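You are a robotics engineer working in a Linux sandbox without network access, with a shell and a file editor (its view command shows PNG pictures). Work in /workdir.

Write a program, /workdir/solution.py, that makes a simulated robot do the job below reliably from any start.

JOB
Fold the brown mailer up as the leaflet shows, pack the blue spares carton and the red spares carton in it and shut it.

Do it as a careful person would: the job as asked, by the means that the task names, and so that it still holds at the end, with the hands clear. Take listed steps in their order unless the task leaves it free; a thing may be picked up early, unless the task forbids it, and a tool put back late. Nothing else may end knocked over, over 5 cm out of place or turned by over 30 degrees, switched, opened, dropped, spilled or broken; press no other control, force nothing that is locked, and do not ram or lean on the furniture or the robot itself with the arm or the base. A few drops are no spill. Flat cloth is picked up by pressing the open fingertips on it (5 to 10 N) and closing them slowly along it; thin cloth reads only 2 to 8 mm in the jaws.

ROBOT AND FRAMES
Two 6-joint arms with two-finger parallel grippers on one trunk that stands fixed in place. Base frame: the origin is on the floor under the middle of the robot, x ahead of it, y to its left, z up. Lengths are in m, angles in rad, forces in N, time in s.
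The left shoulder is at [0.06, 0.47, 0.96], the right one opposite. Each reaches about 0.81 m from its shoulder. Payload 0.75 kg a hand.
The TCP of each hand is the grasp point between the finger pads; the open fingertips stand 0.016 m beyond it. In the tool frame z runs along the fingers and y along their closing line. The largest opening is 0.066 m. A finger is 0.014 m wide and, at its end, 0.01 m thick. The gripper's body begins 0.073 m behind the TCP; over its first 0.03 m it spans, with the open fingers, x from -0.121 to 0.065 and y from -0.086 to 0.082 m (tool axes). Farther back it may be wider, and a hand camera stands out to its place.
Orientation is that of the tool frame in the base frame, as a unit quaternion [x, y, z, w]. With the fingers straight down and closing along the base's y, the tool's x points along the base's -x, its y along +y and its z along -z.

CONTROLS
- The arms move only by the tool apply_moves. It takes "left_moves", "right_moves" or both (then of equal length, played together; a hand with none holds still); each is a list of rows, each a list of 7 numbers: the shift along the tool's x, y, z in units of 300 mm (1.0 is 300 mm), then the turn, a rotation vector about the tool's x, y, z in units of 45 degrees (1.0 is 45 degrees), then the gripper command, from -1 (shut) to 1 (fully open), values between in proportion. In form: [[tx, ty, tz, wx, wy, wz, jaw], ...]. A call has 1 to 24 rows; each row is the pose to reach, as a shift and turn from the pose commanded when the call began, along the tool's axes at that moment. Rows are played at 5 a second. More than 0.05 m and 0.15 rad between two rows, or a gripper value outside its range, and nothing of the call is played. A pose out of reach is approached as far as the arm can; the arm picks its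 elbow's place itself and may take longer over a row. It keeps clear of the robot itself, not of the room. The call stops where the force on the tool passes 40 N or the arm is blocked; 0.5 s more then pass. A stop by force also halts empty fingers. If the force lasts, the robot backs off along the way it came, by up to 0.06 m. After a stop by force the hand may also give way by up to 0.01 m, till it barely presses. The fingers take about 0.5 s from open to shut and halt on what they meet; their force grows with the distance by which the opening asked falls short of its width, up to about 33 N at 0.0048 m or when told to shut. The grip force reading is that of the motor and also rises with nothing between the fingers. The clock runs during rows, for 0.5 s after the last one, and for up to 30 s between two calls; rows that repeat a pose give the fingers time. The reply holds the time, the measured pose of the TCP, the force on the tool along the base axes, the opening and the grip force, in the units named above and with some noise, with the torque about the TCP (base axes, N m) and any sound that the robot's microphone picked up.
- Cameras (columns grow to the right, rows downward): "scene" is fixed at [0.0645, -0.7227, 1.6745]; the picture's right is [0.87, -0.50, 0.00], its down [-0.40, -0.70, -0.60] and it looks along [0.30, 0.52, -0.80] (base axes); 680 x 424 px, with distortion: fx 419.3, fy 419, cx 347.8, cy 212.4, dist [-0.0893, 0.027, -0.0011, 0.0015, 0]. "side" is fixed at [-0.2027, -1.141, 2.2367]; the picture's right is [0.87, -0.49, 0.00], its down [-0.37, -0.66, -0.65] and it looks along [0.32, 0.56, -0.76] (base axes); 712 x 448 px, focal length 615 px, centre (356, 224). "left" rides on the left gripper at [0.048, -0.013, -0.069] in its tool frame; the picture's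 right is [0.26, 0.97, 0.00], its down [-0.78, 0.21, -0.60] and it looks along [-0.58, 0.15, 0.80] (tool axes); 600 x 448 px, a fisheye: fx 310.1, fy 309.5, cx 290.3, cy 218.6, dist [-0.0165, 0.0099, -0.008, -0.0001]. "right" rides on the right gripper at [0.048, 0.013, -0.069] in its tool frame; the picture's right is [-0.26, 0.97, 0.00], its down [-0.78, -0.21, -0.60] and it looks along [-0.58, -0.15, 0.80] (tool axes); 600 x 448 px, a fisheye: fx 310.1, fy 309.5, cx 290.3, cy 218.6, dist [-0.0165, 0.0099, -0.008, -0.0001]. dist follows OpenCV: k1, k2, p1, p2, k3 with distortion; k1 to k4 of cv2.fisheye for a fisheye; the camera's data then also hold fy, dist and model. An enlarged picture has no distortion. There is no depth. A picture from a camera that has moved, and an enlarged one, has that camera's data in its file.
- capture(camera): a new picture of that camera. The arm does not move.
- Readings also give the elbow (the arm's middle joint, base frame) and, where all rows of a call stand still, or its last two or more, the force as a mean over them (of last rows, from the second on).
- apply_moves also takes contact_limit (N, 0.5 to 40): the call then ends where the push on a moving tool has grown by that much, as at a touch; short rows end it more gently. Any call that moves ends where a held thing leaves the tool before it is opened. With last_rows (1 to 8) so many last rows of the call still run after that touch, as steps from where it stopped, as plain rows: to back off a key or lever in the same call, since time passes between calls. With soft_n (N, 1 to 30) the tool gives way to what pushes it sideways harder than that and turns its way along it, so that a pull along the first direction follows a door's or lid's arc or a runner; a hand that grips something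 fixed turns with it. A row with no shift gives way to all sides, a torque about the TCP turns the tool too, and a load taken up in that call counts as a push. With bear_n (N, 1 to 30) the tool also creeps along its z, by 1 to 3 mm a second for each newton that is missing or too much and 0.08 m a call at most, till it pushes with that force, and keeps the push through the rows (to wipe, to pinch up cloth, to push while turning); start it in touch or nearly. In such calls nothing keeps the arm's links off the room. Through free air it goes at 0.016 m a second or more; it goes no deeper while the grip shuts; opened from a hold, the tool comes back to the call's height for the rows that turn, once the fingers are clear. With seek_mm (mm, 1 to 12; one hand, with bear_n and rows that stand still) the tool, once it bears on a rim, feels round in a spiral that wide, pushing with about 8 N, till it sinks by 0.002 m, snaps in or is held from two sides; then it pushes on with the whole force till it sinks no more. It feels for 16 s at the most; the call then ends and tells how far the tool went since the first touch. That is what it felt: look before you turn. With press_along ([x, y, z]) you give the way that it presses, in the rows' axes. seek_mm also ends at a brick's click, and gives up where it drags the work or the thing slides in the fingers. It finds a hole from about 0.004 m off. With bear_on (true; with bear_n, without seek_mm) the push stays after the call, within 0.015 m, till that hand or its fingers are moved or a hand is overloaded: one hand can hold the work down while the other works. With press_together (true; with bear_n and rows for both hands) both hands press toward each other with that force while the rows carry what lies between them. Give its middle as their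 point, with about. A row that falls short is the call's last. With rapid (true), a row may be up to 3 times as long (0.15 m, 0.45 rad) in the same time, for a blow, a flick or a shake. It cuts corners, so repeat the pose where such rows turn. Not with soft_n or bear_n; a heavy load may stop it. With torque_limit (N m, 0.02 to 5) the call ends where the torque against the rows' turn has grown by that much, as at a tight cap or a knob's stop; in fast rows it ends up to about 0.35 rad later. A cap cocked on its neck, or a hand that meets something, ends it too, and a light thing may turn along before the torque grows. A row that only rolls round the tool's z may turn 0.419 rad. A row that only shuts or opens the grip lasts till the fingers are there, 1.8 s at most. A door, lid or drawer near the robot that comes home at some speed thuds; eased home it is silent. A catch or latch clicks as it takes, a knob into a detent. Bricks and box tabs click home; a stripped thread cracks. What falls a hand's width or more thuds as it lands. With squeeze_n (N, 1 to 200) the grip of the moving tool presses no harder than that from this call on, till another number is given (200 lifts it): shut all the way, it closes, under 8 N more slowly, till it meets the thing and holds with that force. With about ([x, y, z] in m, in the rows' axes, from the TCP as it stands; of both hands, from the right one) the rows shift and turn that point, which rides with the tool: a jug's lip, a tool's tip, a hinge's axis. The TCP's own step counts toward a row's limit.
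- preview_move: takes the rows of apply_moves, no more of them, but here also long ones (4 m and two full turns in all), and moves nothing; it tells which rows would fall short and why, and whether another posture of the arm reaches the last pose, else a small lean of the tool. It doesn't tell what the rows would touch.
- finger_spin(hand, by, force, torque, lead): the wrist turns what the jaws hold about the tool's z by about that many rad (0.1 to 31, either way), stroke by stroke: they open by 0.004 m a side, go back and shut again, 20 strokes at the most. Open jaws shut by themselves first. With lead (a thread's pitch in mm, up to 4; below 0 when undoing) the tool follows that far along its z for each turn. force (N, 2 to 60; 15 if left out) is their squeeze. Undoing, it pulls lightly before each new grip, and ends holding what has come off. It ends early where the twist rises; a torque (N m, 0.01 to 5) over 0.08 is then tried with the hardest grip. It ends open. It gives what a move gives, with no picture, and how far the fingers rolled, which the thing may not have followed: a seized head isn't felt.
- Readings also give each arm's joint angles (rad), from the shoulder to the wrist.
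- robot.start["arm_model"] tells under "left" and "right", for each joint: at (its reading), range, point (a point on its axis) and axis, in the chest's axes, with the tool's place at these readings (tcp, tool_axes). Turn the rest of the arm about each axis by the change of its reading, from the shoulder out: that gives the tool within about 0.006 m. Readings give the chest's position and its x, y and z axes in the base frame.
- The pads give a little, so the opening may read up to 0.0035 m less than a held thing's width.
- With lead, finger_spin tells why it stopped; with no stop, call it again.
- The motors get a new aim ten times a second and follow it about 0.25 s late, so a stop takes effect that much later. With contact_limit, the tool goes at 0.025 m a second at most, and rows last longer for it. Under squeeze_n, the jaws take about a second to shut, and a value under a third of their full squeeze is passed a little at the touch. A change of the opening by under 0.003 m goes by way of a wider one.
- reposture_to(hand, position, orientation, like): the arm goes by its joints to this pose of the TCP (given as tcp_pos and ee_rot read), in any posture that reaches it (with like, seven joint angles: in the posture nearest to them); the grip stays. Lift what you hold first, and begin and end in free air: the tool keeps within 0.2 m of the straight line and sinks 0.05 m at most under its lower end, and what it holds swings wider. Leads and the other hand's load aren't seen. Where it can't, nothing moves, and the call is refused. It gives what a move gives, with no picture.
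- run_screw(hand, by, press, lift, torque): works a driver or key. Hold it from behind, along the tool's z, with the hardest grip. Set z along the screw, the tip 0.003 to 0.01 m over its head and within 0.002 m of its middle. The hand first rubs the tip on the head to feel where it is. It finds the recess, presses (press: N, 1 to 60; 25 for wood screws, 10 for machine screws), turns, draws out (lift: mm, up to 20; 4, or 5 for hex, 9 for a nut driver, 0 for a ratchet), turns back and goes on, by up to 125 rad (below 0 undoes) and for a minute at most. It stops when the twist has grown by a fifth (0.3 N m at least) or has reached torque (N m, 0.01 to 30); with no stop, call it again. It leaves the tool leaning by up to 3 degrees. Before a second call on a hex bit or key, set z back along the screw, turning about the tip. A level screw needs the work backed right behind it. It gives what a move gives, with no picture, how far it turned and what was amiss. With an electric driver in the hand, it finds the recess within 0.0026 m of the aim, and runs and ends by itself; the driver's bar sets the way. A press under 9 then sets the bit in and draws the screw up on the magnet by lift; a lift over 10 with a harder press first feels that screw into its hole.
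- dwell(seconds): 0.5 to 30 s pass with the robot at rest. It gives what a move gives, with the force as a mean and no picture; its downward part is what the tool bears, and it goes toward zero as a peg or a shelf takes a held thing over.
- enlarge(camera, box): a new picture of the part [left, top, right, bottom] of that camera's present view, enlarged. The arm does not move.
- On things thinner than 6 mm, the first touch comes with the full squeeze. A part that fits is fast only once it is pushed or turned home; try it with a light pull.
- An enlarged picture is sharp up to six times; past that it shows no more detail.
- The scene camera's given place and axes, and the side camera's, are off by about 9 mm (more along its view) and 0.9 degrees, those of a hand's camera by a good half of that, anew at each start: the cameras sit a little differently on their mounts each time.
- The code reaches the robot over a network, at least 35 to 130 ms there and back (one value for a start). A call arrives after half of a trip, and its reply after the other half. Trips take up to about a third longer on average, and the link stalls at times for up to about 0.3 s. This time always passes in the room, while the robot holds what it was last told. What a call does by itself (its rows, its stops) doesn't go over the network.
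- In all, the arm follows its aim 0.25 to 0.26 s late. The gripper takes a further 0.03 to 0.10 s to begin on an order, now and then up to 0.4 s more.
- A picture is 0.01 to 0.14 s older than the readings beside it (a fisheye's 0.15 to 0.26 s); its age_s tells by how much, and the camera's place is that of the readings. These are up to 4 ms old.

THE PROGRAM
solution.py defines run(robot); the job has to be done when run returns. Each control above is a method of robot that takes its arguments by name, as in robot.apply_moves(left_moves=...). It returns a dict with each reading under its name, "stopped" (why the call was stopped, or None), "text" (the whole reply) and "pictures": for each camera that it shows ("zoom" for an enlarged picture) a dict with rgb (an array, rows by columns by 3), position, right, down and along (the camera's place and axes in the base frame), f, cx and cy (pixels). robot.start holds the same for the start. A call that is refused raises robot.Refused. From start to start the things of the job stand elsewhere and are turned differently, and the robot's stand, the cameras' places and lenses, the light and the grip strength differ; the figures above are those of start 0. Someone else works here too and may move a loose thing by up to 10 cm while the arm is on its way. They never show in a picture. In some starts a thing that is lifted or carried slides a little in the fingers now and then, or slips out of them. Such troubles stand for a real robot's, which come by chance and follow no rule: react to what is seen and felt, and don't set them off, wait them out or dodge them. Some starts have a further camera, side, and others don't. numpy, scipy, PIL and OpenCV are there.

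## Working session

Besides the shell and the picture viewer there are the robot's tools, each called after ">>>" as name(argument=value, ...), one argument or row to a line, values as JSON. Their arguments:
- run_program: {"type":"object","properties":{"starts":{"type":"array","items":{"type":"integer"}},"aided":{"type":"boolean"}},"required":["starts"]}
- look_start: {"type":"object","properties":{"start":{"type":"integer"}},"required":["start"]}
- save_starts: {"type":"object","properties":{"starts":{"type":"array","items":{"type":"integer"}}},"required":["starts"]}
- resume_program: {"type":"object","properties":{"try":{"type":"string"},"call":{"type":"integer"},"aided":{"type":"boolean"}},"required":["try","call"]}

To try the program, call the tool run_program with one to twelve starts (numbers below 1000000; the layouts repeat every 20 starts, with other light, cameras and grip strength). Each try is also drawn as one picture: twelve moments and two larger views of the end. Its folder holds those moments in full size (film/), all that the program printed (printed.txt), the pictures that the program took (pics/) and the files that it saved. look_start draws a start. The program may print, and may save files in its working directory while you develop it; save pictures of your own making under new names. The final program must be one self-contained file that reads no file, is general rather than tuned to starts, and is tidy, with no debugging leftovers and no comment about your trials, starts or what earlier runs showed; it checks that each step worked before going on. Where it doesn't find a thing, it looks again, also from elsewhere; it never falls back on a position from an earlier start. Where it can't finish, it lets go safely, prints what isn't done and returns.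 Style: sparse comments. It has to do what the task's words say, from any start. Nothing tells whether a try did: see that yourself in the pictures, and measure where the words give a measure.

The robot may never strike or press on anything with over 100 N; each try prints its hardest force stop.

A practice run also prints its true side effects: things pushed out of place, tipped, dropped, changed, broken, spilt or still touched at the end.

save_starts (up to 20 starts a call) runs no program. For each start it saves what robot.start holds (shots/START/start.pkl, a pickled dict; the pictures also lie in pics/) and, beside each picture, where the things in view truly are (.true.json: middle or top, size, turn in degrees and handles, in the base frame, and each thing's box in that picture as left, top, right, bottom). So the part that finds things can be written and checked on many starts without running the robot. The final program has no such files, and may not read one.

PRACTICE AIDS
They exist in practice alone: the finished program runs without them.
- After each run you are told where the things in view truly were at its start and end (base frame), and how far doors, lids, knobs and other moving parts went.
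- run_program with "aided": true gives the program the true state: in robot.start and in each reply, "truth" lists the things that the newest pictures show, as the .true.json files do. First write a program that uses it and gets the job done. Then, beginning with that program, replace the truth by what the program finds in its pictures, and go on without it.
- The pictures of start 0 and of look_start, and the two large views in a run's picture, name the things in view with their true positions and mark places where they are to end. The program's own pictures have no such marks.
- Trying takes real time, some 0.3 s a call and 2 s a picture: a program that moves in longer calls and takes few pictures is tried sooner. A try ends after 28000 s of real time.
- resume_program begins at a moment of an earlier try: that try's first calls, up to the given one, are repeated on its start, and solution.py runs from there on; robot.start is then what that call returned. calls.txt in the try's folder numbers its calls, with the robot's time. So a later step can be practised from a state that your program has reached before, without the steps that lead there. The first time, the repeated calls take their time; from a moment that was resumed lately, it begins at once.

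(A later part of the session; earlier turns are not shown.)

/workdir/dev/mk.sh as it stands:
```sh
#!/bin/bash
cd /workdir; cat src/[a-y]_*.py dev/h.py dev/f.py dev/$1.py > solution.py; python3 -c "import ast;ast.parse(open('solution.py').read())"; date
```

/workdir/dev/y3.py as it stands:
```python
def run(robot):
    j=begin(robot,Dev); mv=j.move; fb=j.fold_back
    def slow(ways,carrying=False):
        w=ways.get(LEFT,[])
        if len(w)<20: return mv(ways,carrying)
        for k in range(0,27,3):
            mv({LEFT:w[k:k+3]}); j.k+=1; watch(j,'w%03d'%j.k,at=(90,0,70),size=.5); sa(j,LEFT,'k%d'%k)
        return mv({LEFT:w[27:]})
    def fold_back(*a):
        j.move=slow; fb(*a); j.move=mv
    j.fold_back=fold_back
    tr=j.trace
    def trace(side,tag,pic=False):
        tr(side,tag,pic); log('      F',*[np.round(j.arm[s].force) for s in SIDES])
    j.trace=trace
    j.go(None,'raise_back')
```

>>> run_program(
  starts=[434,414,412,415,405,419,418,407],
  aided=true,
)

```text
start 434: the program crashed; ended at 71 s after 40 calls; force stops 0; side effects: none; picture: runs/072_start434/film.png
truly, at the start (base frame, m): brown mailer middle [0.394, 0.075, 0.741], turned 57.0 degrees; blue spares carton middle [0.564, -0.021, 0.748], turned 117.0 degrees; brown mailer inside top [0.39, 0.077, 0.743], turned 57.0 degrees; red spares carton middle [0.545, -0.152, 0.748], turned 12.0 degrees; brown mailer back wall middle [0.326, 0.119, 0.741], turned to -0.0 degrees (shut 90.0, open 0.0); brown mailer left inner wall middle [0.292, -0.081, 0.741], turned to 0.0 degrees (shut 90.0, open 0.0); brown mailer left wall top middle [0.309, -0.055, 0.741], turned to -0.0 degrees (shut 90.0, open 0.0); brown mailer lid middle [0.26, 0.162, 0.741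], turned to -0.0 degrees (shut 90.0, open 0.0); brown mailer left front ear middle [0.399, -0.063, 0.741], turned to -0.0 degrees (shut 90.0, open 0.0); brown mailer left outer wall middle [0.327, -0.028, 0.741], turned to -0.0 degrees (shut 90.0, open 0.0); brown mailer right back ear middle [0.389, 0.212, 0.741], turned to 0.0 degrees (shut 90.0, open 0.0); brown mailer left back ear middle [0.266, 0.024, 0.741], turned to 0.0 degrees (shut 90.0, open 0.0); brown mailer right lid wing middle [0.316, 0.248, 0.741], turned to 0.0 degrees (shut 90.0, open 0.0); brown mailer left lid wing middle [0.204, 0.076, 0.741], turned to 0.0 degrees (shut 90.0, open 0.0); brown mailer right outer wall middle [0.461, 0.177, 0.741], turned to -0.0 degrees (shut 90.0, open 0.0); brown mailer front wall middle [0.461, 0.031, 0.741], turned to 0.0 degrees (shut 90.0, open 0.0)
truly, at the end (base frame, m): brown mailer middle [0.394, 0.075, 0.741], turned 57.0 degrees; blue spares carton middle [0.596, -0.093, 0.748], turned 117.0 degrees; brown mailer inside top [0.39, 0.077, 0.743], turned 57.0 degrees; red spares carton middle [0.545, -0.152, 0.748], turned 12.0 degrees; brown mailer right lid wing middle [0.316, 0.248, 0.741], turned to 0.0 degrees (shut 90.0, open 0.0); brown mailer left front ear middle [0.399, -0.063, 0.741], turned to -0.0 degrees (shut 90.0, open 0.0); brown mailer right back ear middle [0.389, 0.212, 0.741], turned to 0.0 degrees (shut 90.0, open 0.0); brown mailer lid middle [0.26, 0.162, 0.741], turned to -0.0 degrees (shut 90.0, open 0.0); brown mailer tuck flap middle [0.197, 0.203, 0.741], turned to -0.0 degrees (shut 90.0, open 0.0); brown mailer back wall middle [0.326, 0.119, 0.741], turned to -0.0 degrees (shut 90.0, open 0.0); brown mailer left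 wall top middle [0.309, -0.055, 0.741], turned to -0.0 degrees (shut 90.0, open 0.0); brown mailer left outer wall middle [0.327, -0.028, 0.741], turned to -0.0 degrees (shut 90.0, open 0.0); brown mailer left inner wall middle [0.292, -0.081, 0.741], turned to 0.0 degrees (shut 90.0, open 0.0); brown mailer front wall middle [0.461, 0.031, 0.741], turned to 0.0 degrees (shut 90.0, open 0.0); brown mailer right outer wall middle [0.461, 0.177, 0.741], turned to -0.0 degrees (shut 90.0, open 0.0); brown mailer right wall top middle [0.478, 0.205, 0.741], turned to -0.0 degrees (shut 90.0, open 0.0)
truly, parts that move: brown mailer back wall turns from 90 (shut) to 0 (open) degrees: -0 at the start, -0 to -0 on the way, -0 at the end; brown mailer left inner wall turns from 90 (shut) to 0 (open) degrees: 0 at the start, 0 to 0 on the way, 0 at the end; brown mailer left wall top turns from 90 (shut) to 0 (open) degrees: -0 at the start, -0 to -0 on the way, -0 at the end; brown mailer lid turns from 90 (shut) to 0 (open) degrees: -0 at the start, -0 to -0 on the way, -0 at the end; brown mailer left front ear turns from 90 (shut) to 0 (open) degrees: -0 at the start, -0 to -0 on the way, -0 at the end; brown mailer left outer wall turns from 90 (shut) to 0 (open) degrees: -0 at the start, -0 to -0 on the way, -0 at the end; brown mailer right back ear turns from 90 (shut) to 0 (open) degrees: 0 at the start, 0 to 0 on the way, 0 at the end; brown mailer left back ear turns from 90 (shut) to 0 (open) degrees: 0 at the start, 0 to 0 on the way, 0 at the end
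Traceback (most recent call last):
  File "solution.py", line 2168, in run
    j.go(None,'raise_back')
    ~~~~^^^^^^^^^^^^^^^^^^^
  File "solution.py", line 2130, in go
    if s.__name__ not in(first,'get_ready'): save(j,s.__name__)
                                             ~~~~^^^^^^^^^^^^^^
  File "solution.py", line 2043, in save
    pickle.dump((d,{s:a.__dict__ for s,a in job.arm.items()},{k:c.lens for k,c in job.cams.items()},job.robot.n),open('ck_'+name+'.pkl','wb')); log('CHECKPOINT',name,'call',job.robot.n,'t',job.robot.t)
    ~~~~~~~~~~~^^^^^^^^^^^^^^^^^^^^^^^^^^^^^^^^^^^^^^^^^^^^^^^^^^^^^^^^^^^^^^^^^^^^^^^^^^^^^^^^^^^^^^^^^^^^^^^^^^^^^^^^^^^^^^^^^^^^^^^^^^^^^^^
AttributeError: Can't get local object 'run.<locals>.fold_back'

start 414: the program crashed; ended at 67 s after 40 calls; force stops 0; side effects: none; picture: runs/072_start414/film.png
truly, at the start (base frame, m): brown mailer middle [0.394, 0.075, 0.741], turned 57.0 degrees; blue spares carton middle [0.564, -0.021, 0.748], turned 117.0 degrees; brown mailer inside top [0.39, 0.077, 0.743], turned 57.0 degrees; red spares carton middle [0.545, -0.152, 0.748], turned 12.0 degrees; brown mailer right back ear middle [0.389, 0.212, 0.741], turned to 0.0 degrees (shut 90.0, open 0.0); brown mailer back wall middle [0.326, 0.119, 0.741], turned to -0.0 degrees (shut 90.0, open 0.0); brown mailer right lid wing middle [0.316, 0.248, 0.741], turned to 0.0 degrees (shut 90.0, open 0.0); brown mailer right outer wall middle [0.46, 0.178, 0.741], turned to -0.0 degrees (shut 90.0, open 0.0); brown mailer right wall top middle [0.478, 0.205, 0.741], turned to -0.0 degrees (shut 90.0, open 0.0); brown mailer lid middle [0.26, 0.162, 0.741], turned to -0.0 degrees (shut 90.0, open 0.0); brown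 mailer right inner wall middle [0.495, 0.231, 0.741], turned to -0.0 degrees (shut 90.0, open 0.0); brown mailer right front ear middle [0.521, 0.126, 0.741], turned to -0.0 degrees (shut 90.0, open 0.0); brown mailer front wall middle [0.461, 0.031, 0.741], turned to 0.0 degrees (shut 90.0, open 0.0); brown mailer tuck flap middle [0.197, 0.203, 0.741], turned to -0.0 degrees (shut 90.0, open 0.0); brown mailer left back ear middle [0.266, 0.024, 0.741], turned to 0.0 degrees (shut 90.0, open 0.0); wing jig middle [0.539, -0.67, 0.763], turned -90.0 degrees
truly, at the end (base frame, m): brown mailer middle [0.394, 0.075, 0.741], turned 57.0 degrees; blue spares carton middle [0.597, -0.093, 0.748], turned 116.0 degrees; brown mailer inside top [0.39, 0.077, 0.743], turned 57.0 degrees; red spares carton middle [0.545, -0.152, 0.748], turned 12.0 degrees; brown mailer right lid wing middle [0.316, 0.248, 0.741], turned to 0.0 degrees (shut 90.0, open 0.0); brown mailer left front ear middle [0.399, -0.062, 0.741], turned to -0.0 degrees (shut 90.0, open 0.0); brown mailer right back ear middle [0.389, 0.212, 0.741], turned to 0.0 degrees (shut 90.0, open 0.0); brown mailer lid middle [0.26, 0.162, 0.741], turned to -0.0 degrees (shut 90.0, open 0.0); brown mailer tuck flap middle [0.197, 0.203, 0.741], turned to -0.0 degrees (shut 90.0, open 0.0); brown mailer back wall middle [0.326, 0.119, 0.741], turned to -0.0 degrees (shut 90.0, open 0.0); brown mailer left wall top middle [0.309, -0.055, 0.741], turned to -0.0 degrees (shut 90.0, open 0.0); brown mailer left outer wall middle [0.327, -0.028, 0.741], turned to -0.0 degrees (shut 90.0, open 0.0); brown mailer left inner wall middle [0.292, -0.081, 0.741], turned to 0.0 degrees (shut 90.0, open 0.0); brown mailer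 front wall middle [0.461, 0.031, 0.741], turned to 0.0 degrees (shut 90.0, open 0.0); brown mailer right outer wall middle [0.46, 0.178, 0.741], turned to -0.0 degrees (shut 90.0, open 0.0); brown mailer right wall top middle [0.478, 0.205, 0.741], turned to -0.0 degrees (shut 90.0, open 0.0)
truly, parts that move: brown mailer right back ear turns from 90 (shut) to 0 (open) degrees: 0 at the start, 0 to 0 on the way, 0 at the end; brown mailer back wall turns from 90 (shut) to 0 (open) degrees: -0 at the start, -0 to -0 on the way, -0 at the end; brown mailer right lid wing turns from 90 (shut) to 0 (open) degrees: 0 at the start, 0 to 0 on the way, 0 at the end; brown mailer right outer wall turns from 90 (shut) to 0 (open) degrees: -0 at the start, -0 to -0 on the way, -0 at the end; brown mailer right wall top turns from 90 (shut) to 0 (open) degrees: -0 at the start, -0 to -0 on the way, -0 at the end; brown mailer lid turns from 90 (shut) to 0 (open) degrees: -0 at the start, -0 to -0 on the way, -0 at the end; brown mailer right inner wall turns from 90 (shut) to 0 (open) degrees: -0 at the start, -0 to -0 on the way, -0 at the end; brown mailer right front ear turns from 90 (shut) to 0 (open) degrees: -0 at the start, -0 to -0 on the way, -0 at the end
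Traceback (most recent call last):
  File "solution.py", line 2168, in run
    j.go(None,'raise_back')
    ~~~~^^^^^^^^^^^^^^^^^^^
  File "solution.py", line 2130, in go
    if s.__name__ not in(first,'get_ready'): save(j,s.__name__)
                                             ~~~~^^^^^^^^^^^^^^
  File "solution.py", line 2043, in save
    pickle.dump((d,{s:a.__dict__ for s,a in job.arm.items()},{k:c.lens for k,c in job.cams.items()},job.robot.n),open('ck_'+name+'.pkl','wb')); log('CHECKPOINT',name,'call',job.robot.n,'t',job.robot.t)
    ~~~~~~~~~~~^^^^^^^^^^^^^^^^^^^^^^^^^^^^^^^^^^^^^^^^^^^^^^^^^^^^^^^^^^^^^^^^^^^^^^^^^^^^^^^^^^^^^^^^^^^^^^^^^^^^^^^^^^^^^^^^^^^^^^^^^^^^^^^
AttributeError: Can't get local object 'run.<locals>.fold_back'

start 412: the program crashed; ended at 68 s after 40 calls; force stops 0; side effects: none; picture: runs/072_start412/film.png
truly, at the start (base frame, m): brown mailer middle [0.404, 0.206, 0.741], turned -94.0 degrees; blue spares carton middle [0.524, -0.104, 0.748], turned -101.0 degrees; brown mailer inside top [0.408, 0.206, 0.743], turned -94.0 degrees; red spares carton middle [0.569, 0.0, 0.748], turned 134.0 degrees; wing jig middle [0.539, -0.62, 0.763], turned -90.0 degrees; brown mailer front wall middle [0.324, 0.212, 0.741], turned to 0.0 degrees (shut 90.0, open 0.0); brown mailer left front ear middle [0.333, 0.324, 0.741], turned to -0.0 degrees (shut 90.0, open 0.0); brown mailer left outer wall middle [0.413, 0.329, 0.741], turned to -0.0 degrees (shut 90.0, open 0.0); brown mailer right front ear middle [0.317, 0.1, 0.741], turned to -0.0 degrees (shut 90.0, open 0.0); brown mailer back wall middle [0.485, 0.201, 0.741], turned to -0.0 degrees (shut 90.0, open 0.0); brown mailer left wall top middle [0.415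, 0.361, 0.741], turned to -0.0 degrees (shut 90.0, open 0.0); brown mailer right outer wall middle [0.395, 0.084, 0.741], turned to -0.0 degrees (shut 90.0, open 0.0); brown mailer left back ear middle [0.491, 0.313, 0.741], turned to 0.0 degrees (shut 90.0, open 0.0); brown mailer left inner wall middle [0.418, 0.392, 0.741], turned to -0.0 degrees (shut 90.0, open 0.0); brown mailer right wall top middle [0.393, 0.052, 0.741], turned to -0.0 degrees (shut 90.0, open 0.0); brown mailer right back ear middle [0.475, 0.089, 0.741], turned to 0.0 degrees (shut 90.0, open 0.0)
truly, at the end (base frame, m): brown mailer middle [0.404, 0.206, 0.741], turned -94.0 degrees; blue spares carton middle [0.524, -0.104, 0.748], turned -101.0 degrees; brown mailer inside top [0.408, 0.206, 0.743], turned -94.0 degrees; red spares carton middle [0.598, -0.08, 0.748], turned 131.0 degrees; brown mailer right inner wall middle [0.39, 0.021, 0.741], turned to -0.0 degrees (shut 90.0, open 0.0); brown mailer left inner wall middle [0.418, 0.392, 0.741], turned to -0.0 degrees (shut 90.0, open 0.0); brown mailer right wall top middle [0.393, 0.052, 0.741], turned to -0.0 degrees (shut 90.0, open 0.0); brown mailer left wall top middle [0.415, 0.361, 0.741], turned to -0.0 degrees (shut 90.0, open 0.0); brown mailer right outer wall middle [0.395, 0.084, 0.741], turned to -0.0 degrees (shut 90.0, open 0.0); brown mailer left outer wall middle [0.413, 0.329, 0.741], turned to -0.0 degrees (shut 90.0, open 0.0); folded orange t-shirt middle [0.385, 0.545, 0.771], turned -89.0 degrees; brown mailer right front ear middle [0.317, 0.1, 0.741], turned to -0.0 degrees (shut 90.0, open 0.0); brown mailer left front ear middle [0.333, 0.324, 0.741], turned to -0.0 degrees (shut 90.0, open 0.0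); folded orange t-shirt middle [0.393, 0.549, 0.75], turned -91.0 degrees; brown mailer left back ear middle [0.491, 0.313, 0.741], turned to 0.0 degrees (shut 90.0, open 0.0); brown mailer right back ear middle [0.475, 0.089, 0.741], turned to 0.0 degrees (shut 90.0, open 0.0)
truly, parts that move: brown mailer front wall turns from 90 (shut) to 0 (open) degrees: 0 at the start, 0 to 0 on the way, 0 at the end; brown mailer left front ear turns from 90 (shut) to 0 (open) degrees: -0 at the start, -0 to -0 on the way, -0 at the end; brown mailer left outer wall turns from 90 (shut) to 0 (open) degrees: -0 at the start, -0 to -0 on the way, -0 at the end; brown mailer right front ear turns from 90 (shut) to 0 (open) degrees: -0 at the start, -0 to -0 on the way, -0 at the end; brown mailer back wall turns from 90 (shut) to 0 (open) degrees: -0 at the start, -0 to -0 on the way, -0 at the end; brown mailer left wall top turns from 90 (shut) to 0 (open) degrees: -0 at the start, -0 to -0 on the way, -0 at the end; brown mailer right outer wall turns from 90 (shut) to 0 (open) degrees: -0 at the start, -0 to -0 on the way, -0 at the end; brown mailer left back ear turns from 90 (shut) to 0 (open) degrees: 0 at the start, 0 to 0 on the way, 0 at the end
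Traceback (most recent call last):
  File "solution.py", line 2168, in run
    j.go(None,'raise_back')
    ~~~~^^^^^^^^^^^^^^^^^^^
  File "solution.py", line 2130, in go
    if s.__name__ not in(first,'get_ready'): save(j,s.__name__)
                                             ~~~~^^^^^^^^^^^^^^
  File "solution.py", line 2043, in save
    pickle.dump((d,{s:a.__dict__ for s,a in job.arm.items()},{k:c.lens for k,c in job.cams.items()},job.robot.n),open('ck_'+name+'.pkl','wb')); log('CHECKPOINT',name,'call',job.robot.n,'t',job.robot.t)
    ~~~~~~~~~~~^^^^^^^^^^^^^^^^^^^^^^^^^^^^^^^^^^^^^^^^^^^^^^^^^^^^^^^^^^^^^^^^^^^^^^^^^^^^^^^^^^^^^^^^^^^^^^^^^^^^^^^^^^^^^^^^^^^^^^^^^^^^^^^
AttributeError: Can't get local object 'run.<locals>.fold_back'

start 415: the program crashed; ended at 45 s after 27 calls; force stops 0; side effects: none; picture: runs/072_start415/film.png
truly, at the start (base frame, m): brown mailer middle [0.354, 0.132, 0.741], turned -119.0 degrees; blue spares carton middle [0.46, -0.1, 0.748], turned -68.0 degrees; brown mailer inside top [0.357, 0.13, 0.743], turned -119.0 degrees; red spares carton middle [0.611, -0.092, 0.748], turned -158.0 degrees; wing jig middle [0.539, -0.57, 0.763], turned -90.0 degrees; brown mailer front wall middle [0.283, 0.171, 0.741], turned to 0.0 degrees (shut 90.0, open 0.0); brown mailer left front ear middle [0.338, 0.269, 0.741], turned to -0.0 degrees (shut 90.0, open 0.0); brown mailer right front ear middle [0.23, 0.071, 0.741], turned to -0.0 degrees (shut 90.0, open 0.0); brown mailer left outer wall middle [0.412, 0.24, 0.741], turned to -0.0 degrees (shut 90.0, open 0.0); brown mailer back wall middle [0.424, 0.093, 0.741], turned to -0.0 degrees (shut 90.0, open 0.0); brown mailer right outer wall middle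 [0.295, 0.025, 0.741], turned to -0.0 degrees (shut 90.0, open 0.0); brown mailer left wall top middle [0.428, 0.268, 0.741], turned to -0.0 degrees (shut 90.0, open 0.0); brown mailer right wall top middle [0.279, -0.004, 0.741], turned to -0.0 degrees (shut 90.0, open 0.0); brown mailer left back ear middle [0.477, 0.193, 0.741], turned to 0.0 degrees (shut 90.0, open 0.0); brown mailer right back ear middle [0.369, -0.004, 0.741], turned to 0.0 degrees (shut 90.0, open 0.0); brown mailer left inner wall middle [0.443, 0.296, 0.741], turned to -0.0 degrees (shut 90.0, open 0.0)
truly, at the end (base frame, m): brown mailer middle [0.354, 0.132, 0.741], turned -119.0 degrees; blue spares carton middle [0.46, -0.1, 0.748], turned -68.0 degrees; brown mailer inside top [0.357, 0.13, 0.743], turned -119.0 degrees; red spares carton middle [0.611, -0.092, 0.748], turned -158.0 degrees; brown mailer right inner wall middle [0.264, -0.031, 0.741], turned to -0.0 degrees (shut 90.0, open 0.0); brown mailer left inner wall middle [0.443, 0.296, 0.741], turned to -0.0 degrees (shut 90.0, open 0.0); brown mailer right wall top middle [0.279, -0.004, 0.741], turned to -0.0 degrees (shut 90.0, open 0.0); brown mailer left wall top middle [0.428, 0.268, 0.741], turned to -0.0 degrees (shut 90.0, open 0.0); brown mailer right outer wall middle [0.295, 0.025, 0.741], turned to -0.0 degrees (shut 90.0, open 0.0); brown mailer right back ear middle [0.369, -0.004, 0.741], turned to 0.0 degrees (shut 90.0, open 0.0); brown mailer left front ear middle [0.338, 0.269, 0.741], turned to -0.0 degrees (shut 90.0, open 0.0); brown mailer left outer wall middle [0.412, 0.24, 0.741], turned to -0.0 degrees (shut 90.0, open 0.0); brown mailer right front ear middle [0.23, 0.071, 0.741], turned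 to -0.0 degrees (shut 90.0, open 0.0); brown mailer right lid wing middle [0.444, -0.035, 0.741], turned to 0.0 degrees (shut 90.0, open 0.0); brown mailer left back ear middle [0.477, 0.193, 0.741], turned to 0.0 degrees (shut 90.0, open 0.0); brown mailer back wall middle [0.424, 0.093, 0.741], turned to -0.0 degrees (shut 90.0, open 0.0)
truly, parts that move: brown mailer front wall turns from 90 (shut) to 0 (open) degrees: 0 at the start, 0 to 0 on the way, 0 at the end; brown mailer left front ear turns from 90 (shut) to 0 (open) degrees: -0 at the start, -0 to -0 on the way, -0 at the end; brown mailer right front ear turns from 90 (shut) to 0 (open) degrees: -0 at the start, -0 to -0 on the way, -0 at the end; brown mailer left outer wall turns from 90 (shut) to 0 (open) degrees: -0 at the start, -0 to -0 on the way, -0 at the end; brown mailer back wall turns from 90 (shut) to 0 (open) degrees: -0 at the start, -0 to -0 on the way, -0 at the end; brown mailer right outer wall turns from 90 (shut) to 0 (open) degrees: -0 at the start, -0 to -0 on the way, -0 at the end; brown mailer left wall top turns from 90 (shut) to 0 (open) degrees: -0 at the start, -0 to -0 on the way, -0 at the end; brown mailer right wall top turns from 90 (shut) to 0 (open) degrees: -0 at the start, -0 to -0 on the way, -0 at the end
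Traceback (most recent call last):
  File "solution.py", line 2168, in run
    j.go(None,'raise_back')
    ~~~~^^^^^^^^^^^^^^^^^^^
  File "solution.py", line 2130, in go
    if s.__name__ not in(first,'get_ready'): save(j,s.__name__)
                                             ~~~~^^^^^^^^^^^^^^
  File "solution.py", line 2043, in save
    pickle.dump((d,{s:a.__dict__ for s,a in job.arm.items()},{k:c.lens for k,c in job.cams.items()},job.robot.n),open('ck_'+name+'.pkl','wb')); log('CHECKPOINT',name,'call',job.robot.n,'t',job.robot.t)
    ~~~~~~~~~~~^^^^^^^^^^^^^^^^^^^^^^^^^^^^^^^^^^^^^^^^^^^^^^^^^^^^^^^^^^^^^^^^^^^^^^^^^^^^^^^^^^^^^^^^^^^^^^^^^^^^^^^^^^^^^^^^^^^^^^^^^^^^^^^
AttributeError: Can't get local object 'run.<locals>.fold_back'

start 405: the program crashed; ended at 72 s after 40 calls; force stops 0; side effects: none; picture: runs/072_start405/film.png
truly, at the start (base frame, m): brown mailer middle [0.338, 0.092, 0.741], turned -92.0 degrees; blue spares carton middle [0.583, -0.126, 0.748], turned -164.0 degrees; brown mailer inside top [0.342, 0.091, 0.743], turned -92.0 degrees; red spares carton middle [0.487, -0.104, 0.748], turned 35.0 degrees; brown mailer front wall middle [0.258, 0.095, 0.741], turned to 0.0 degrees (shut 90.0, open 0.0); wing jig middle [0.539, -0.62, 0.763], turned -90.0 degrees; brown mailer back wall middle [0.419, 0.089, 0.741], turned to -0.0 degrees (shut 90.0, open 0.0); brown mailer left outer wall middle [0.343, 0.214, 0.741], turned to -0.0 degrees (shut 90.0, open 0.0); brown mailer left front ear middle [0.264, 0.207, 0.741], turned to -0.0 degrees (shut 90.0, open 0.0); brown mailer left back ear middle [0.422, 0.201, 0.741], turned to 0.0 degrees (shut 90.0, open 0.0); brown mailer left wall top middle [0.344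, 0.246, 0.741], turned to -0.0 degrees (shut 90.0, open 0.0); brown mailer right outer wall middle [0.334, -0.031, 0.741], turned to -0.0 degrees (shut 90.0, open 0.0); brown mailer right front ear middle [0.255, -0.018, 0.741], turned to -0.0 degrees (shut 90.0, open 0.0); brown mailer right back ear middle [0.413, -0.024, 0.741], turned to 0.0 degrees (shut 90.0, open 0.0); brown mailer lid middle [0.498, 0.086, 0.741], turned to -0.0 degrees (shut 90.0, open 0.0); brown mailer left inner wall middle [0.345, 0.278, 0.741], turned to -0.0 degrees (shut 90.0, open 0.0)
truly, at the end (base frame, m): brown mailer middle [0.338, 0.092, 0.741], turned -92.0 degrees; blue spares carton middle [0.583, -0.126, 0.748], turned -164.0 degrees; brown mailer inside top [0.342, 0.091, 0.743], turned -92.0 degrees; red spares carton middle [0.498, -0.123, 0.748], turned 35.0 degrees; brown mailer left inner wall middle [0.345, 0.278, 0.741], turned to -0.0 degrees (shut 90.0, open 0.0); brown mailer right inner wall middle [0.331, -0.095, 0.741], turned to -0.0 degrees (shut 90.0, open 0.0); brown mailer right wall top middle [0.333, -0.063, 0.741], turned to -0.0 degrees (shut 90.0, open 0.0); brown mailer left wall top middle [0.344, 0.246, 0.741], turned to -0.0 degrees (shut 90.0, open 0.0); brown mailer right outer wall middle [0.334, -0.031, 0.741], turned to -0.0 degrees (shut 90.0, open 0.0); brown mailer left outer wall middle [0.343, 0.214, 0.741], turned to -0.0 degrees (shut 90.0, open 0.0); brown mailer right front ear middle [0.255, -0.018, 0.741], turned to -0.0 degrees (shut 90.0, open 0.0); brown mailer left front ear middle [0.264, 0.207, 0.741], turned to -0.0 degrees (shut 90.0, open 0.0); brown mailer right back ear middle [0.413, -0.024, 0.741], turned to 0.0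 degrees (shut 90.0, open 0.0); brown mailer left back ear middle [0.422, 0.201, 0.741], turned to 0.0 degrees (shut 90.0, open 0.0); brown mailer left lid wing middle [0.502, 0.189, 0.741], turned to 0.0 degrees (shut 90.0, open 0.0); brown mailer right lid wing middle [0.494, -0.017, 0.741], turned to 0.0 degrees (shut 90.0, open 0.0)
truly, parts that move: brown mailer front wall turns from 90 (shut) to 0 (open) degrees: 0 at the start, 0 to 0 on the way, 0 at the end; brown mailer back wall turns from 90 (shut) to 0 (open) degrees: -0 at the start, -0 to -0 on the way, -0 at the end; brown mailer left outer wall turns from 90 (shut) to 0 (open) degrees: -0 at the start, -0 to -0 on the way, -0 at the end; brown mailer left front ear turns from 90 (shut) to 0 (open) degrees: -0 at the start, -0 to -0 on the way, -0 at the end; brown mailer left back ear turns from 90 (shut) to 0 (open) degrees: 0 at the start, 0 to 0 on the way, 0 at the end; brown mailer left wall top turns from 90 (shut) to 0 (open) degrees: -0 at the start, -0 to -0 on the way, -0 at the end; brown mailer right outer wall turns from 90 (shut) to 0 (open) degrees: -0 at the start, -0 to -0 on the way, -0 at the end; brown mailer right front ear turns from 90 (shut) to 0 (open) degrees: -0 at the start, -0 to -0 on the way, -0 at the end
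Traceback (most recent call last):
  File "solution.py", line 2168, in run
    j.go(None,'raise_back')
    ~~~~^^^^^^^^^^^^^^^^^^^
  File "solution.py", line 2130, in go
    if s.__name__ not in(first,'get_ready'): save(j,s.__name__)
                                             ~~~~^^^^^^^^^^^^^^
  File "solution.py", line 2043, in save
    pickle.dump((d,{s:a.__dict__ for s,a in job.arm.items()},{k:c.lens for k,c in job.cams.items()},job.robot.n),open('ck_'+name+'.pkl','wb')); log('CHECKPOINT',name,'call',job.robot.n,'t',job.robot.t)
    ~~~~~~~~~~~^^^^^^^^^^^^^^^^^^^^^^^^^^^^^^^^^^^^^^^^^^^^^^^^^^^^^^^^^^^^^^^^^^^^^^^^^^^^^^^^^^^^^^^^^^^^^^^^^^^^^^^^^^^^^^^^^^^^^^^^^^^^^^^
AttributeError: Can't get local object 'run.<locals>.fold_back'

start 419: the program crashed; ended at 46 s after 27 calls; force stops 0; side effects: none; picture: runs/072_start419/film.png
truly, at the start (base frame, m): brown mailer middle [0.351, 0.015, 0.741], turned -65.0 degrees; blue spares carton middle [0.625, -0.107, 0.748], turned 157.0 degrees; brown mailer inside top [0.354, 0.017, 0.743], turned -65.0 degrees; red spares carton middle [0.524, -0.143, 0.748], turned -38.0 degrees; brown mailer left outer wall middle [0.3, 0.126, 0.741], turned to -0.0 degrees (shut 90.0, open 0.0); brown mailer left back ear middle [0.376, 0.15, 0.741], turned to 0.0 degrees (shut 90.0, open 0.0); brown mailer back wall middle [0.424, 0.049, 0.741], turned to -0.0 degrees (shut 90.0, open 0.0); brown mailer left wall top middle [0.286, 0.156, 0.741], turned to -0.0 degrees (shut 90.0, open 0.0); brown mailer left front ear middle [0.232, 0.084, 0.741], turned to -0.0 degrees (shut 90.0, open 0.0); brown mailer front wall middle [0.278, -0.018, 0.741], turned to 0.0 degrees (shut 90.0, open 0.0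); brown mailer left inner wall middle [0.273, 0.184, 0.741], turned to -0.0 degrees (shut 90.0, open 0.0); brown mailer left lid wing middle [0.453, 0.175, 0.741], turned to 0.0 degrees (shut 90.0, open 0.0); brown mailer lid middle [0.496, 0.082, 0.741], turned to -0.0 degrees (shut 90.0, open 0.0); brown mailer right back ear middle [0.47, -0.054, 0.741], turned to 0.0 degrees (shut 90.0, open 0.0); brown mailer right outer wall middle [0.402, -0.096, 0.741], turned to -0.0 degrees (shut 90.0, open 0.0); wing jig middle [0.539, -0.67, 0.763], turned -90.0 degrees
truly, at the end (base frame, m): brown mailer middle [0.351, 0.015, 0.741], turned -65.0 degrees; blue spares carton middle [0.625, -0.107, 0.748], turned 157.0 degrees; brown mailer inside top [0.354, 0.017, 0.743], turned -65.0 degrees; red spares carton middle [0.524, -0.143, 0.748], turned -38.0 degrees; brown mailer right inner wall middle [0.429, -0.154, 0.741], turned to -0.0 degrees (shut 90.0, open 0.0); brown mailer left inner wall middle [0.273, 0.184, 0.741], turned to -0.0 degrees (shut 90.0, open 0.0); brown mailer left wall top middle [0.286, 0.156, 0.741], turned to -0.0 degrees (shut 90.0, open 0.0); brown mailer right wall top middle [0.416, -0.126, 0.741], turned to -0.0 degrees (shut 90.0, open 0.0); brown mailer left outer wall middle [0.3, 0.126, 0.741], turned to -0.0 degrees (shut 90.0, open 0.0); brown mailer right outer wall middle [0.402, -0.096, 0.741], turned to -0.0 degrees (shut 90.0, open 0.0); brown mailer left back ear middle [0.376, 0.15, 0.741], turned to 0.0 degrees (shut 90.0, open 0.0); brown mailer right front ear middle [0.326, -0.12, 0.741], turned to -0.0 degrees (shut 90.0, open 0.0); brown mailer left front ear middle [0.232, 0.084, 0.741], turned to -0.0 degrees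 (shut 90.0, open 0.0); brown mailer right back ear middle [0.47, -0.054, 0.741], turned to 0.0 degrees (shut 90.0, open 0.0); brown mailer left lid wing middle [0.453, 0.175, 0.741], turned to 0.0 degrees (shut 90.0, open 0.0); fifth rib middle [0.459, -0.373, 0.762], turned 0.0 degrees
truly, parts that move: brown mailer left outer wall turns from 90 (shut) to 0 (open) degrees: -0 at the start, -0 to -0 on the way, -0 at the end; brown mailer left back ear turns from 90 (shut) to 0 (open) degrees: 0 at the start, 0 to 0 on the way, 0 at the end; brown mailer back wall turns from 90 (shut) to 0 (open) degrees: -0 at the start, -0 to -0 on the way, -0 at the end; brown mailer left wall top turns from 90 (shut) to 0 (open) degrees: -0 at the start, -0 to -0 on the way, -0 at the end; brown mailer left front ear turns from 90 (shut) to 0 (open) degrees: -0 at the start, -0 to -0 on the way, -0 at the end; brown mailer front wall turns from 90 (shut) to 0 (open) degrees: 0 at the start, 0 to 0 on the way, 0 at the end; brown mailer left inner wall turns from 90 (shut) to 0 (open) degrees: -0 at the start, -0 to -0 on the way, -0 at the end; brown mailer left lid wing turns from 90 (shut) to 0 (open) degrees: 0 at the start, 0 to 0 on the way, 0 at the end
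Traceback (most recent call last):
  File "solution.py", line 2168, in run
    j.go(None,'raise_back')
    ~~~~^^^^^^^^^^^^^^^^^^^
  File "solution.py", line 2130, in go
    if s.__name__ not in(first,'get_ready'): save(j,s.__name__)
                                             ~~~~^^^^^^^^^^^^^^
  File "solution.py", line 2043, in save
    pickle.dump((d,{s:a.__dict__ for s,a in job.arm.items()},{k:c.lens for k,c in job.cams.items()},job.robot.n),open('ck_'+name+'.pkl','wb')); log('CHECKPOINT',name,'call',job.robot.n,'t',job.robot.t)
    ~~~~~~~~~~~^^^^^^^^^^^^^^^^^^^^^^^^^^^^^^^^^^^^^^^^^^^^^^^^^^^^^^^^^^^^^^^^^^^^^^^^^^^^^^^^^^^^^^^^^^^^^^^^^^^^^^^^^^^^^^^^^^^^^^^^^^^^^^^
AttributeError: Can't get local object 'run.<locals>.fold_back'

start 418: the program crashed; ended at 69 s after 40 calls; force stops 0; side effects: none; picture: runs/072_start418/film.png
truly, at the start (base frame, m): brown mailer middle [0.386, 0.131, 0.741], turned -69.0 degrees; blue spares carton middle [0.57, -0.094, 0.748], turned 69.0 degrees; brown mailer inside top [0.39, 0.133, 0.743], turned -69.0 degrees; red spares carton middle [0.68, -0.167, 0.748], turned 50.0 degrees; brown mailer front wall middle [0.311, 0.103, 0.741], turned to 0.0 degrees (shut 90.0, open 0.0); brown mailer left front ear middle [0.272, 0.208, 0.741], turned to -0.0 degrees (shut 90.0, open 0.0); brown mailer left outer wall middle [0.343, 0.246, 0.741], turned to -0.0 degrees (shut 90.0, open 0.0); brown mailer back wall middle [0.462, 0.16, 0.741], turned to -0.0 degrees (shut 90.0, open 0.0); brown mailer right front ear middle [0.352, -0.002, 0.741], turned to -0.0 degrees (shut 90.0, open 0.0); brown mailer left wall top middle [0.331, 0.276, 0.741], turned to -0.0 degrees (shut 90.0, open 0.0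); brown mailer right outer wall middle [0.429, 0.017, 0.741], turned to -0.0 degrees (shut 90.0, open 0.0); brown mailer left back ear middle [0.42, 0.264, 0.741], turned to 0.0 degrees (shut 90.0, open 0.0); brown mailer left inner wall middle [0.32, 0.305, 0.741], turned to -0.0 degrees (shut 90.0, open 0.0); brown mailer right wall top middle [0.441, -0.014, 0.741], turned to -0.0 degrees (shut 90.0, open 0.0); brown mailer right back ear middle [0.5, 0.054, 0.741], turned to 0.0 degrees (shut 90.0, open 0.0); wing jig middle [0.539, -0.67, 0.763], turned -90.0 degrees
truly, at the end (base frame, m): brown mailer middle [0.386, 0.131, 0.741], turned -69.0 degrees; blue spares carton middle [0.57, -0.094, 0.748], turned 69.0 degrees; brown mailer inside top [0.39, 0.133, 0.743], turned -69.0 degrees; red spares carton middle [0.646, -0.165, 0.748], turned 50.0 degrees; brown mailer left inner wall middle [0.32, 0.305, 0.741], turned to -0.0 degrees (shut 90.0, open 0.0); brown mailer right inner wall middle [0.452, -0.043, 0.741], turned to -0.0 degrees (shut 90.0, open 0.0); brown mailer left wall top middle [0.331, 0.276, 0.741], turned to -0.0 degrees (shut 90.0, open 0.0); brown mailer right wall top middle [0.441, -0.014, 0.741], turned to -0.0 degrees (shut 90.0, open 0.0); brown mailer left outer wall middle [0.343, 0.246, 0.741], turned to -0.0 degrees (shut 90.0, open 0.0); brown mailer right outer wall middle [0.429, 0.017, 0.741], turned to -0.0 degrees (shut 90.0, open 0.0); brown mailer right front ear middle [0.352, -0.002, 0.741], turned to -0.0 degrees (shut 90.0, open 0.0); brown mailer left front ear middle [0.272, 0.208, 0.741], turned to -0.0 degrees (shut 90.0, open 0.0); brown mailer left back ear middle [0.42, 0.264, 0.741], turned to 0.0 degrees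 (shut 90.0, open 0.0); brown mailer right back ear middle [0.5, 0.054, 0.741], turned to 0.0 degrees (shut 90.0, open 0.0); folded orange t-shirt middle [0.384, 0.495, 0.771], turned -89.0 degrees; brown mailer left lid wing middle [0.499, 0.284, 0.741], turned to 0.0 degrees (shut 90.0, open 0.0)
truly, parts that move: brown mailer front wall turns from 90 (shut) to 0 (open) degrees: 0 at the start, 0 to 0 on the way, 0 at the end; brown mailer left front ear turns from 90 (shut) to 0 (open) degrees: -0 at the start, -0 to -0 on the way, -0 at the end; brown mailer left outer wall turns from 90 (shut) to 0 (open) degrees: -0 at the start, -0 to -0 on the way, -0 at the end; brown mailer back wall turns from 90 (shut) to 0 (open) degrees: -0 at the start, -0 to -0 on the way, -0 at the end; brown mailer right front ear turns from 90 (shut) to 0 (open) degrees: -0 at the start, -0 to -0 on the way, -0 at the end; brown mailer left wall top turns from 90 (shut) to 0 (open) degrees: -0 at the start, -0 to -0 on the way, -0 at the end; brown mailer right outer wall turns from 90 (shut) to 0 (open) degrees: -0 at the start, -0 to -0 on the way, -0 at the end; brown mailer left back ear turns from 90 (shut) to 0 (open) degrees: 0 at the start, 0 to 0 on the way, 0 at the end
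Traceback (most recent call last):
  File "solution.py", line 2168, in run
    j.go(None,'raise_back')
    ~~~~^^^^^^^^^^^^^^^^^^^
  File "solution.py", line 2130, in go
    if s.__name__ not in(first,'get_ready'): save(j,s.__name__)
                                             ~~~~^^^^^^^^^^^^^^
  File "solution.py", line 2043, in save
    pickle.dump((d,{s:a.__dict__ for s,a in job.arm.items()},{k:c.lens for k,c in job.cams.items()},job.robot.n),open('ck_'+name+'.pkl','wb')); log('CHECKPOINT',name,'call',job.robot.n,'t',job.robot.t)
    ~~~~~~~~~~~^^^^^^^^^^^^^^^^^^^^^^^^^^^^^^^^^^^^^^^^^^^^^^^^^^^^^^^^^^^^^^^^^^^^^^^^^^^^^^^^^^^^^^^^^^^^^^^^^^^^^^^^^^^^^^^^^^^^^^^^^^^^^^^
AttributeError: Can't get local object 'run.<locals>.fold_back'

start 407: the program crashed; ended at 69 s after 40 calls; force stops 0; side effects: none; picture: runs/072_start407/film.png
truly, at the start (base frame, m): brown mailer middle [0.308, 0.064, 0.741], turned -84.0 degrees; blue spares carton middle [0.46, -0.127, 0.748], turned 41.0 degrees; brown mailer inside top [0.312, 0.064, 0.743], turned -84.0 degrees; red spares carton middle [0.559, -0.122, 0.748], turned -5.0 degrees; brown mailer left back ear middle [0.375, 0.184, 0.741], turned to 0.0 degrees (shut 90.0, open 0.0); brown mailer right inner wall middle [0.327, -0.121, 0.741], turned to -0.0 degrees (shut 90.0, open 0.0); brown mailer left lid wing middle [0.456, 0.183, 0.741], turned to 0.0 degrees (shut 90.0, open 0.0); brown mailer left outer wall middle [0.295, 0.186, 0.741], turned to -0.0 degrees (shut 90.0, open 0.0); brown mailer left wall top middle [0.292, 0.218, 0.741], turned to -0.0 degrees (shut 90.0, open 0.0); brown mailer right wall top middle [0.324, -0.09, 0.741], turned to -0.0 degrees (shut 90.0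, open 0.0); brown mailer left inner wall middle [0.289, 0.249, 0.741], turned to -0.0 degrees (shut 90.0, open 0.0); brown mailer back wall middle [0.388, 0.072, 0.741], turned to -0.0 degrees (shut 90.0, open 0.0); brown mailer right outer wall middle [0.321, -0.058, 0.741], turned to -0.0 degrees (shut 90.0, open 0.0); brown mailer right back ear middle [0.398, -0.04, 0.741], turned to 0.0 degrees (shut 90.0, open 0.0); brown mailer lid middle [0.467, 0.081, 0.741], turned to -0.0 degrees (shut 90.0, open 0.0); brown mailer left front ear middle [0.218, 0.167, 0.741], turned to -0.0 degrees (shut 90.0, open 0.0)
truly, at the end (base frame, m): brown mailer middle [0.308, 0.064, 0.741], turned -84.0 degrees; blue spares carton middle [0.498, -0.172, 0.748], turned 40.0 degrees; brown mailer inside top [0.312, 0.064, 0.743], turned -84.0 degrees; red spares carton middle [0.559, -0.122, 0.748], turned -5.0 degrees; brown mailer left inner wall middle [0.289, 0.249, 0.741], turned to -0.0 degrees (shut 90.0, open 0.0); brown mailer right inner wall middle [0.327, -0.121, 0.741], turned to -0.0 degrees (shut 90.0, open 0.0); brown mailer left wall top middle [0.292, 0.218, 0.741], turned to -0.0 degrees (shut 90.0, open 0.0); brown mailer right wall top middle [0.324, -0.09, 0.741], turned to -0.0 degrees (shut 90.0, open 0.0); brown mailer left outer wall middle [0.295, 0.186, 0.741], turned to -0.0 degrees (shut 90.0, open 0.0); brown mailer right outer wall middle [0.321, -0.058, 0.741], turned to -0.0 degrees (shut 90.0, open 0.0); brown mailer left back ear middle [0.375, 0.184, 0.741], turned to 0.0 degrees (shut 90.0, open 0.0); brown mailer right front ear middle [0.241, -0.056, 0.741], turned to -0.0 degrees (shut 90.0, open 0.0); brown mailer left front ear middle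 [0.218, 0.167, 0.741], turned to -0.0 degrees (shut 90.0, open 0.0); brown mailer right back ear middle [0.398, -0.04, 0.741], turned to 0.0 degrees (shut 90.0, open 0.0); brown mailer left lid wing middle [0.456, 0.183, 0.741], turned to 0.0 degrees (shut 90.0, open 0.0); brown mailer right lid wing middle [0.478, -0.022, 0.741], turned to 0.0 degrees (shut 90.0, open 0.0)
truly, parts that move: brown mailer left back ear turns from 90 (shut) to 0 (open) degrees: 0 at the start, 0 to 0 on the way, 0 at the end; brown mailer right inner wall turns from 90 (shut) to 0 (open) degrees: -0 at the start, -0 to -0 on the way, -0 at the end; brown mailer left lid wing turns from 90 (shut) to 0 (open) degrees: 0 at the start, 0 to 0 on the way, 0 at the end; brown mailer left outer wall turns from 90 (shut) to 0 (open) degrees: -0 at the start, -0 to -0 on the way, -0 at the end; brown mailer left wall top turns from 90 (shut) to 0 (open) degrees: -0 at the start, -0 to -0 on the way, -0 at the end; brown mailer right wall top turns from 90 (shut) to 0 (open) degrees: -0 at the start, -0 to -0 on the way, -0 at the end; brown mailer left inner wall turns from 90 (shut) to 0 (open) degrees: -0 at the start, -0 to -0 on the way, -0 at the end; brown mailer back wall turns from 90 (shut) to 0 (open) degrees: -0 at the start, -0 to -0 on the way, -0 at the end
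Traceback (most recent call last):
  File "solution.py", line 2168, in run
    j.go(None,'raise_back')
    ~~~~^^^^^^^^^^^^^^^^^^^
  File "solution.py", line 2130, in go
    if s.__name__ not in(first,'get_ready'): save(j,s.__name__)
                                             ~~~~^^^^^^^^^^^^^^
  File "solution.py", line 2043, in save
    pickle.dump((d,{s:a.__dict__ for s,a in job.arm.items()},{k:c.lens for k,c in job.cams.items()},job.robot.n),open('ck_'+name+'.pkl','wb')); log('CHECKPOINT',name,'call',job.robot.n,'t',job.robot.t)
    ~~~~~~~~~~~^^^^^^^^^^^^^^^^^^^^^^^^^^^^^^^^^^^^^^^^^^^^^^^^^^^^^^^^^^^^^^^^^^^^^^^^^^^^^^^^^^^^^^^^^^^^^^^^^^^^^^^^^^^^^^^^^^^^^^^^^^^^^^^
AttributeError: Can't get local object 'run.<locals>.fold_back'
```

```bash
cd /workdir; sed -i 's/^def run(robot):/save=lambda *a:None\ndef run(robot):/' dev/y3.py; dev/mk.sh y3; cat dev/dry2.py | head -60
```

```text
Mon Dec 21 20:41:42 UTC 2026
"""dry run of the whole job on saved starts. usage: dry2.py start [v]"""
import sys,json,glob
A=sys.argv[1:]; sys.argv=sys.argv[:1]; __name__='x'
exec(open('/workdir/dev/dry.py').read())
def truth(s):
    T={}
    for f in glob.glob('/workdir/shots/%d/**/*.true.json'%s,recursive=True):
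        d=json.load(open(f)); d=d if isinstance(d,list) else d.get('things',d)
        for t in d: T[t['name']]=t
    return T
def fake(j,n):
    k=n if isinstance(n,str) else n[0]; a=j.angles.get(n,0)
    return {'back':25 if a<16 else 86 if a<50 else 76 if j.angles.get(('back ear',RIGHT),0)<50 or j.last=='fold_ear' else 87,'front':30 if a<16 else 87 if j.last!='fold_ear' else 72,'front ear':96,'back ear':93,'outer':18,'wing':101,'tuck':103,'lid':90}[k]
Dev.fake=fake; Dev.capture=Dev.see=lambda *a:None
VERB='v' in A; _play=play; _log=log
def log(*a):
    if a[0]==' >': J.last=a[1]
    if 'STOPPED' in str(a[:2]): print(a)
    if a[0]=='   detour': a=a+(J.stage,J.last)
    if VERB or a[0] in('FAILED',) or a[1] in('slide_to','stow') or (a[1]=='drag' and abs(wrap(J.place[2]))>.75): print('  #',*[np.round(x).astype(int).tolist() if isinstance(x,np.ndarray) else round(x,2) if isinstance(x,float) else x for x in a if np.ndim(x)<2])
def quiet(j,rows,**o):
    n=max(len(j.arm[s].trace) for s in rows); hh=(999,)
    for k in list(range(0,n,2))+[n-1]:
        cur={s:(j.arm[s].trace[min(k,len(j.arm[s].trace)-1)] if s in rows and j.arm[s].trace else (j.arm[s].q,j.arm[s].jaw)) for s in SIDES}
        T={s:j.arm[s].forward(cur[s][0]+j.arm[s].offsets) for s in SIDES}
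        if np.linalg.norm(T[1][:3,3]-T[-1][:3,3])<.33: hh=min(hh,hh_gap(T[LEFT],cur[LEFT][1],T[RIGHT],cur[RIGHT][1]))
    for s in rows:
        for q,_ in j.arm[s].trace[::2]:
            P=carry(j.arm[s].forward(q+j.arm[s].offsets)@TO_TIP,HULL); m=np.min(P[P[:,2]<.843,0],initial=1)
            if m<.183: print('  BENCH',NAME[s],round(m,3),j.stage,j.last); break
    if hh[0]<15: print('  HH',hh,j.stage,j.last,list(rows))
    for s in rows:
        a=j.arm[s]; a.sent=rows[s][-1][0] if rows[s][-1] else a.sent; a.joints=a.q.copy(); a.reading=a.forward(a.q); a.width=(a.jaw+1)*.033; a.trace=[]
    return True
def play2(j,rows,*aa,**o):
    r=(_play if VERB and (len(A)<3 or j.stage in A[2:]) else quiet)(j,rows)
    for s in rows:
        if j.arm[s].jaw==SHUT: j.arm[s].width=.005 if j.last!='stow' else .037
    if j.last=='pinch_side': j.clicks+=1
    return r
Hands.play=play2; play=play2
_stow=Dev.stow
def stow(j,c,h,v):
    _stow(j,c,h,v); j.packed[c]=np.r_[-.01,v/1000,0]; del j.cartons[c]
Dev.stow=stow
LASTQ=[None]; _solve=Arm.solve
def solve(a,tip,q):
    r=_solve(a,tip,q); LASTQ[0]=(a.name,tip[:3,3].round(3).tolist(),np.degrees(r[0]).round().astype(int).tolist(),round(r[1],4)); return r
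Arm.solve=solve
def _tr(j,side,tag,pic=False):
    if 'STOPPED' in tag: print('  STOPPED',j.stage,j.last,LASTQ[0]); raise Failed(tag)
Dev.trace=_tr
_ps=Folder.pad_stance
def pad_stance(j,side,path,*a):
    R=_ps(j,side,path,*a)
    if R is not None and side==LEFT and len(path)==3 and 'p' in A: print('     pad',NAME[side],path[[0,-1],:2].round(2).tolist(),'facing %d lean %d'%(np.degrees(np.arctan2(-R[1,0],-R[0,0])),np.degrees(np.arcsin(-R[2,0]))))
    return R
Folder.pad_stance=pad_stance
def main(s,moved=None):
    global J
```

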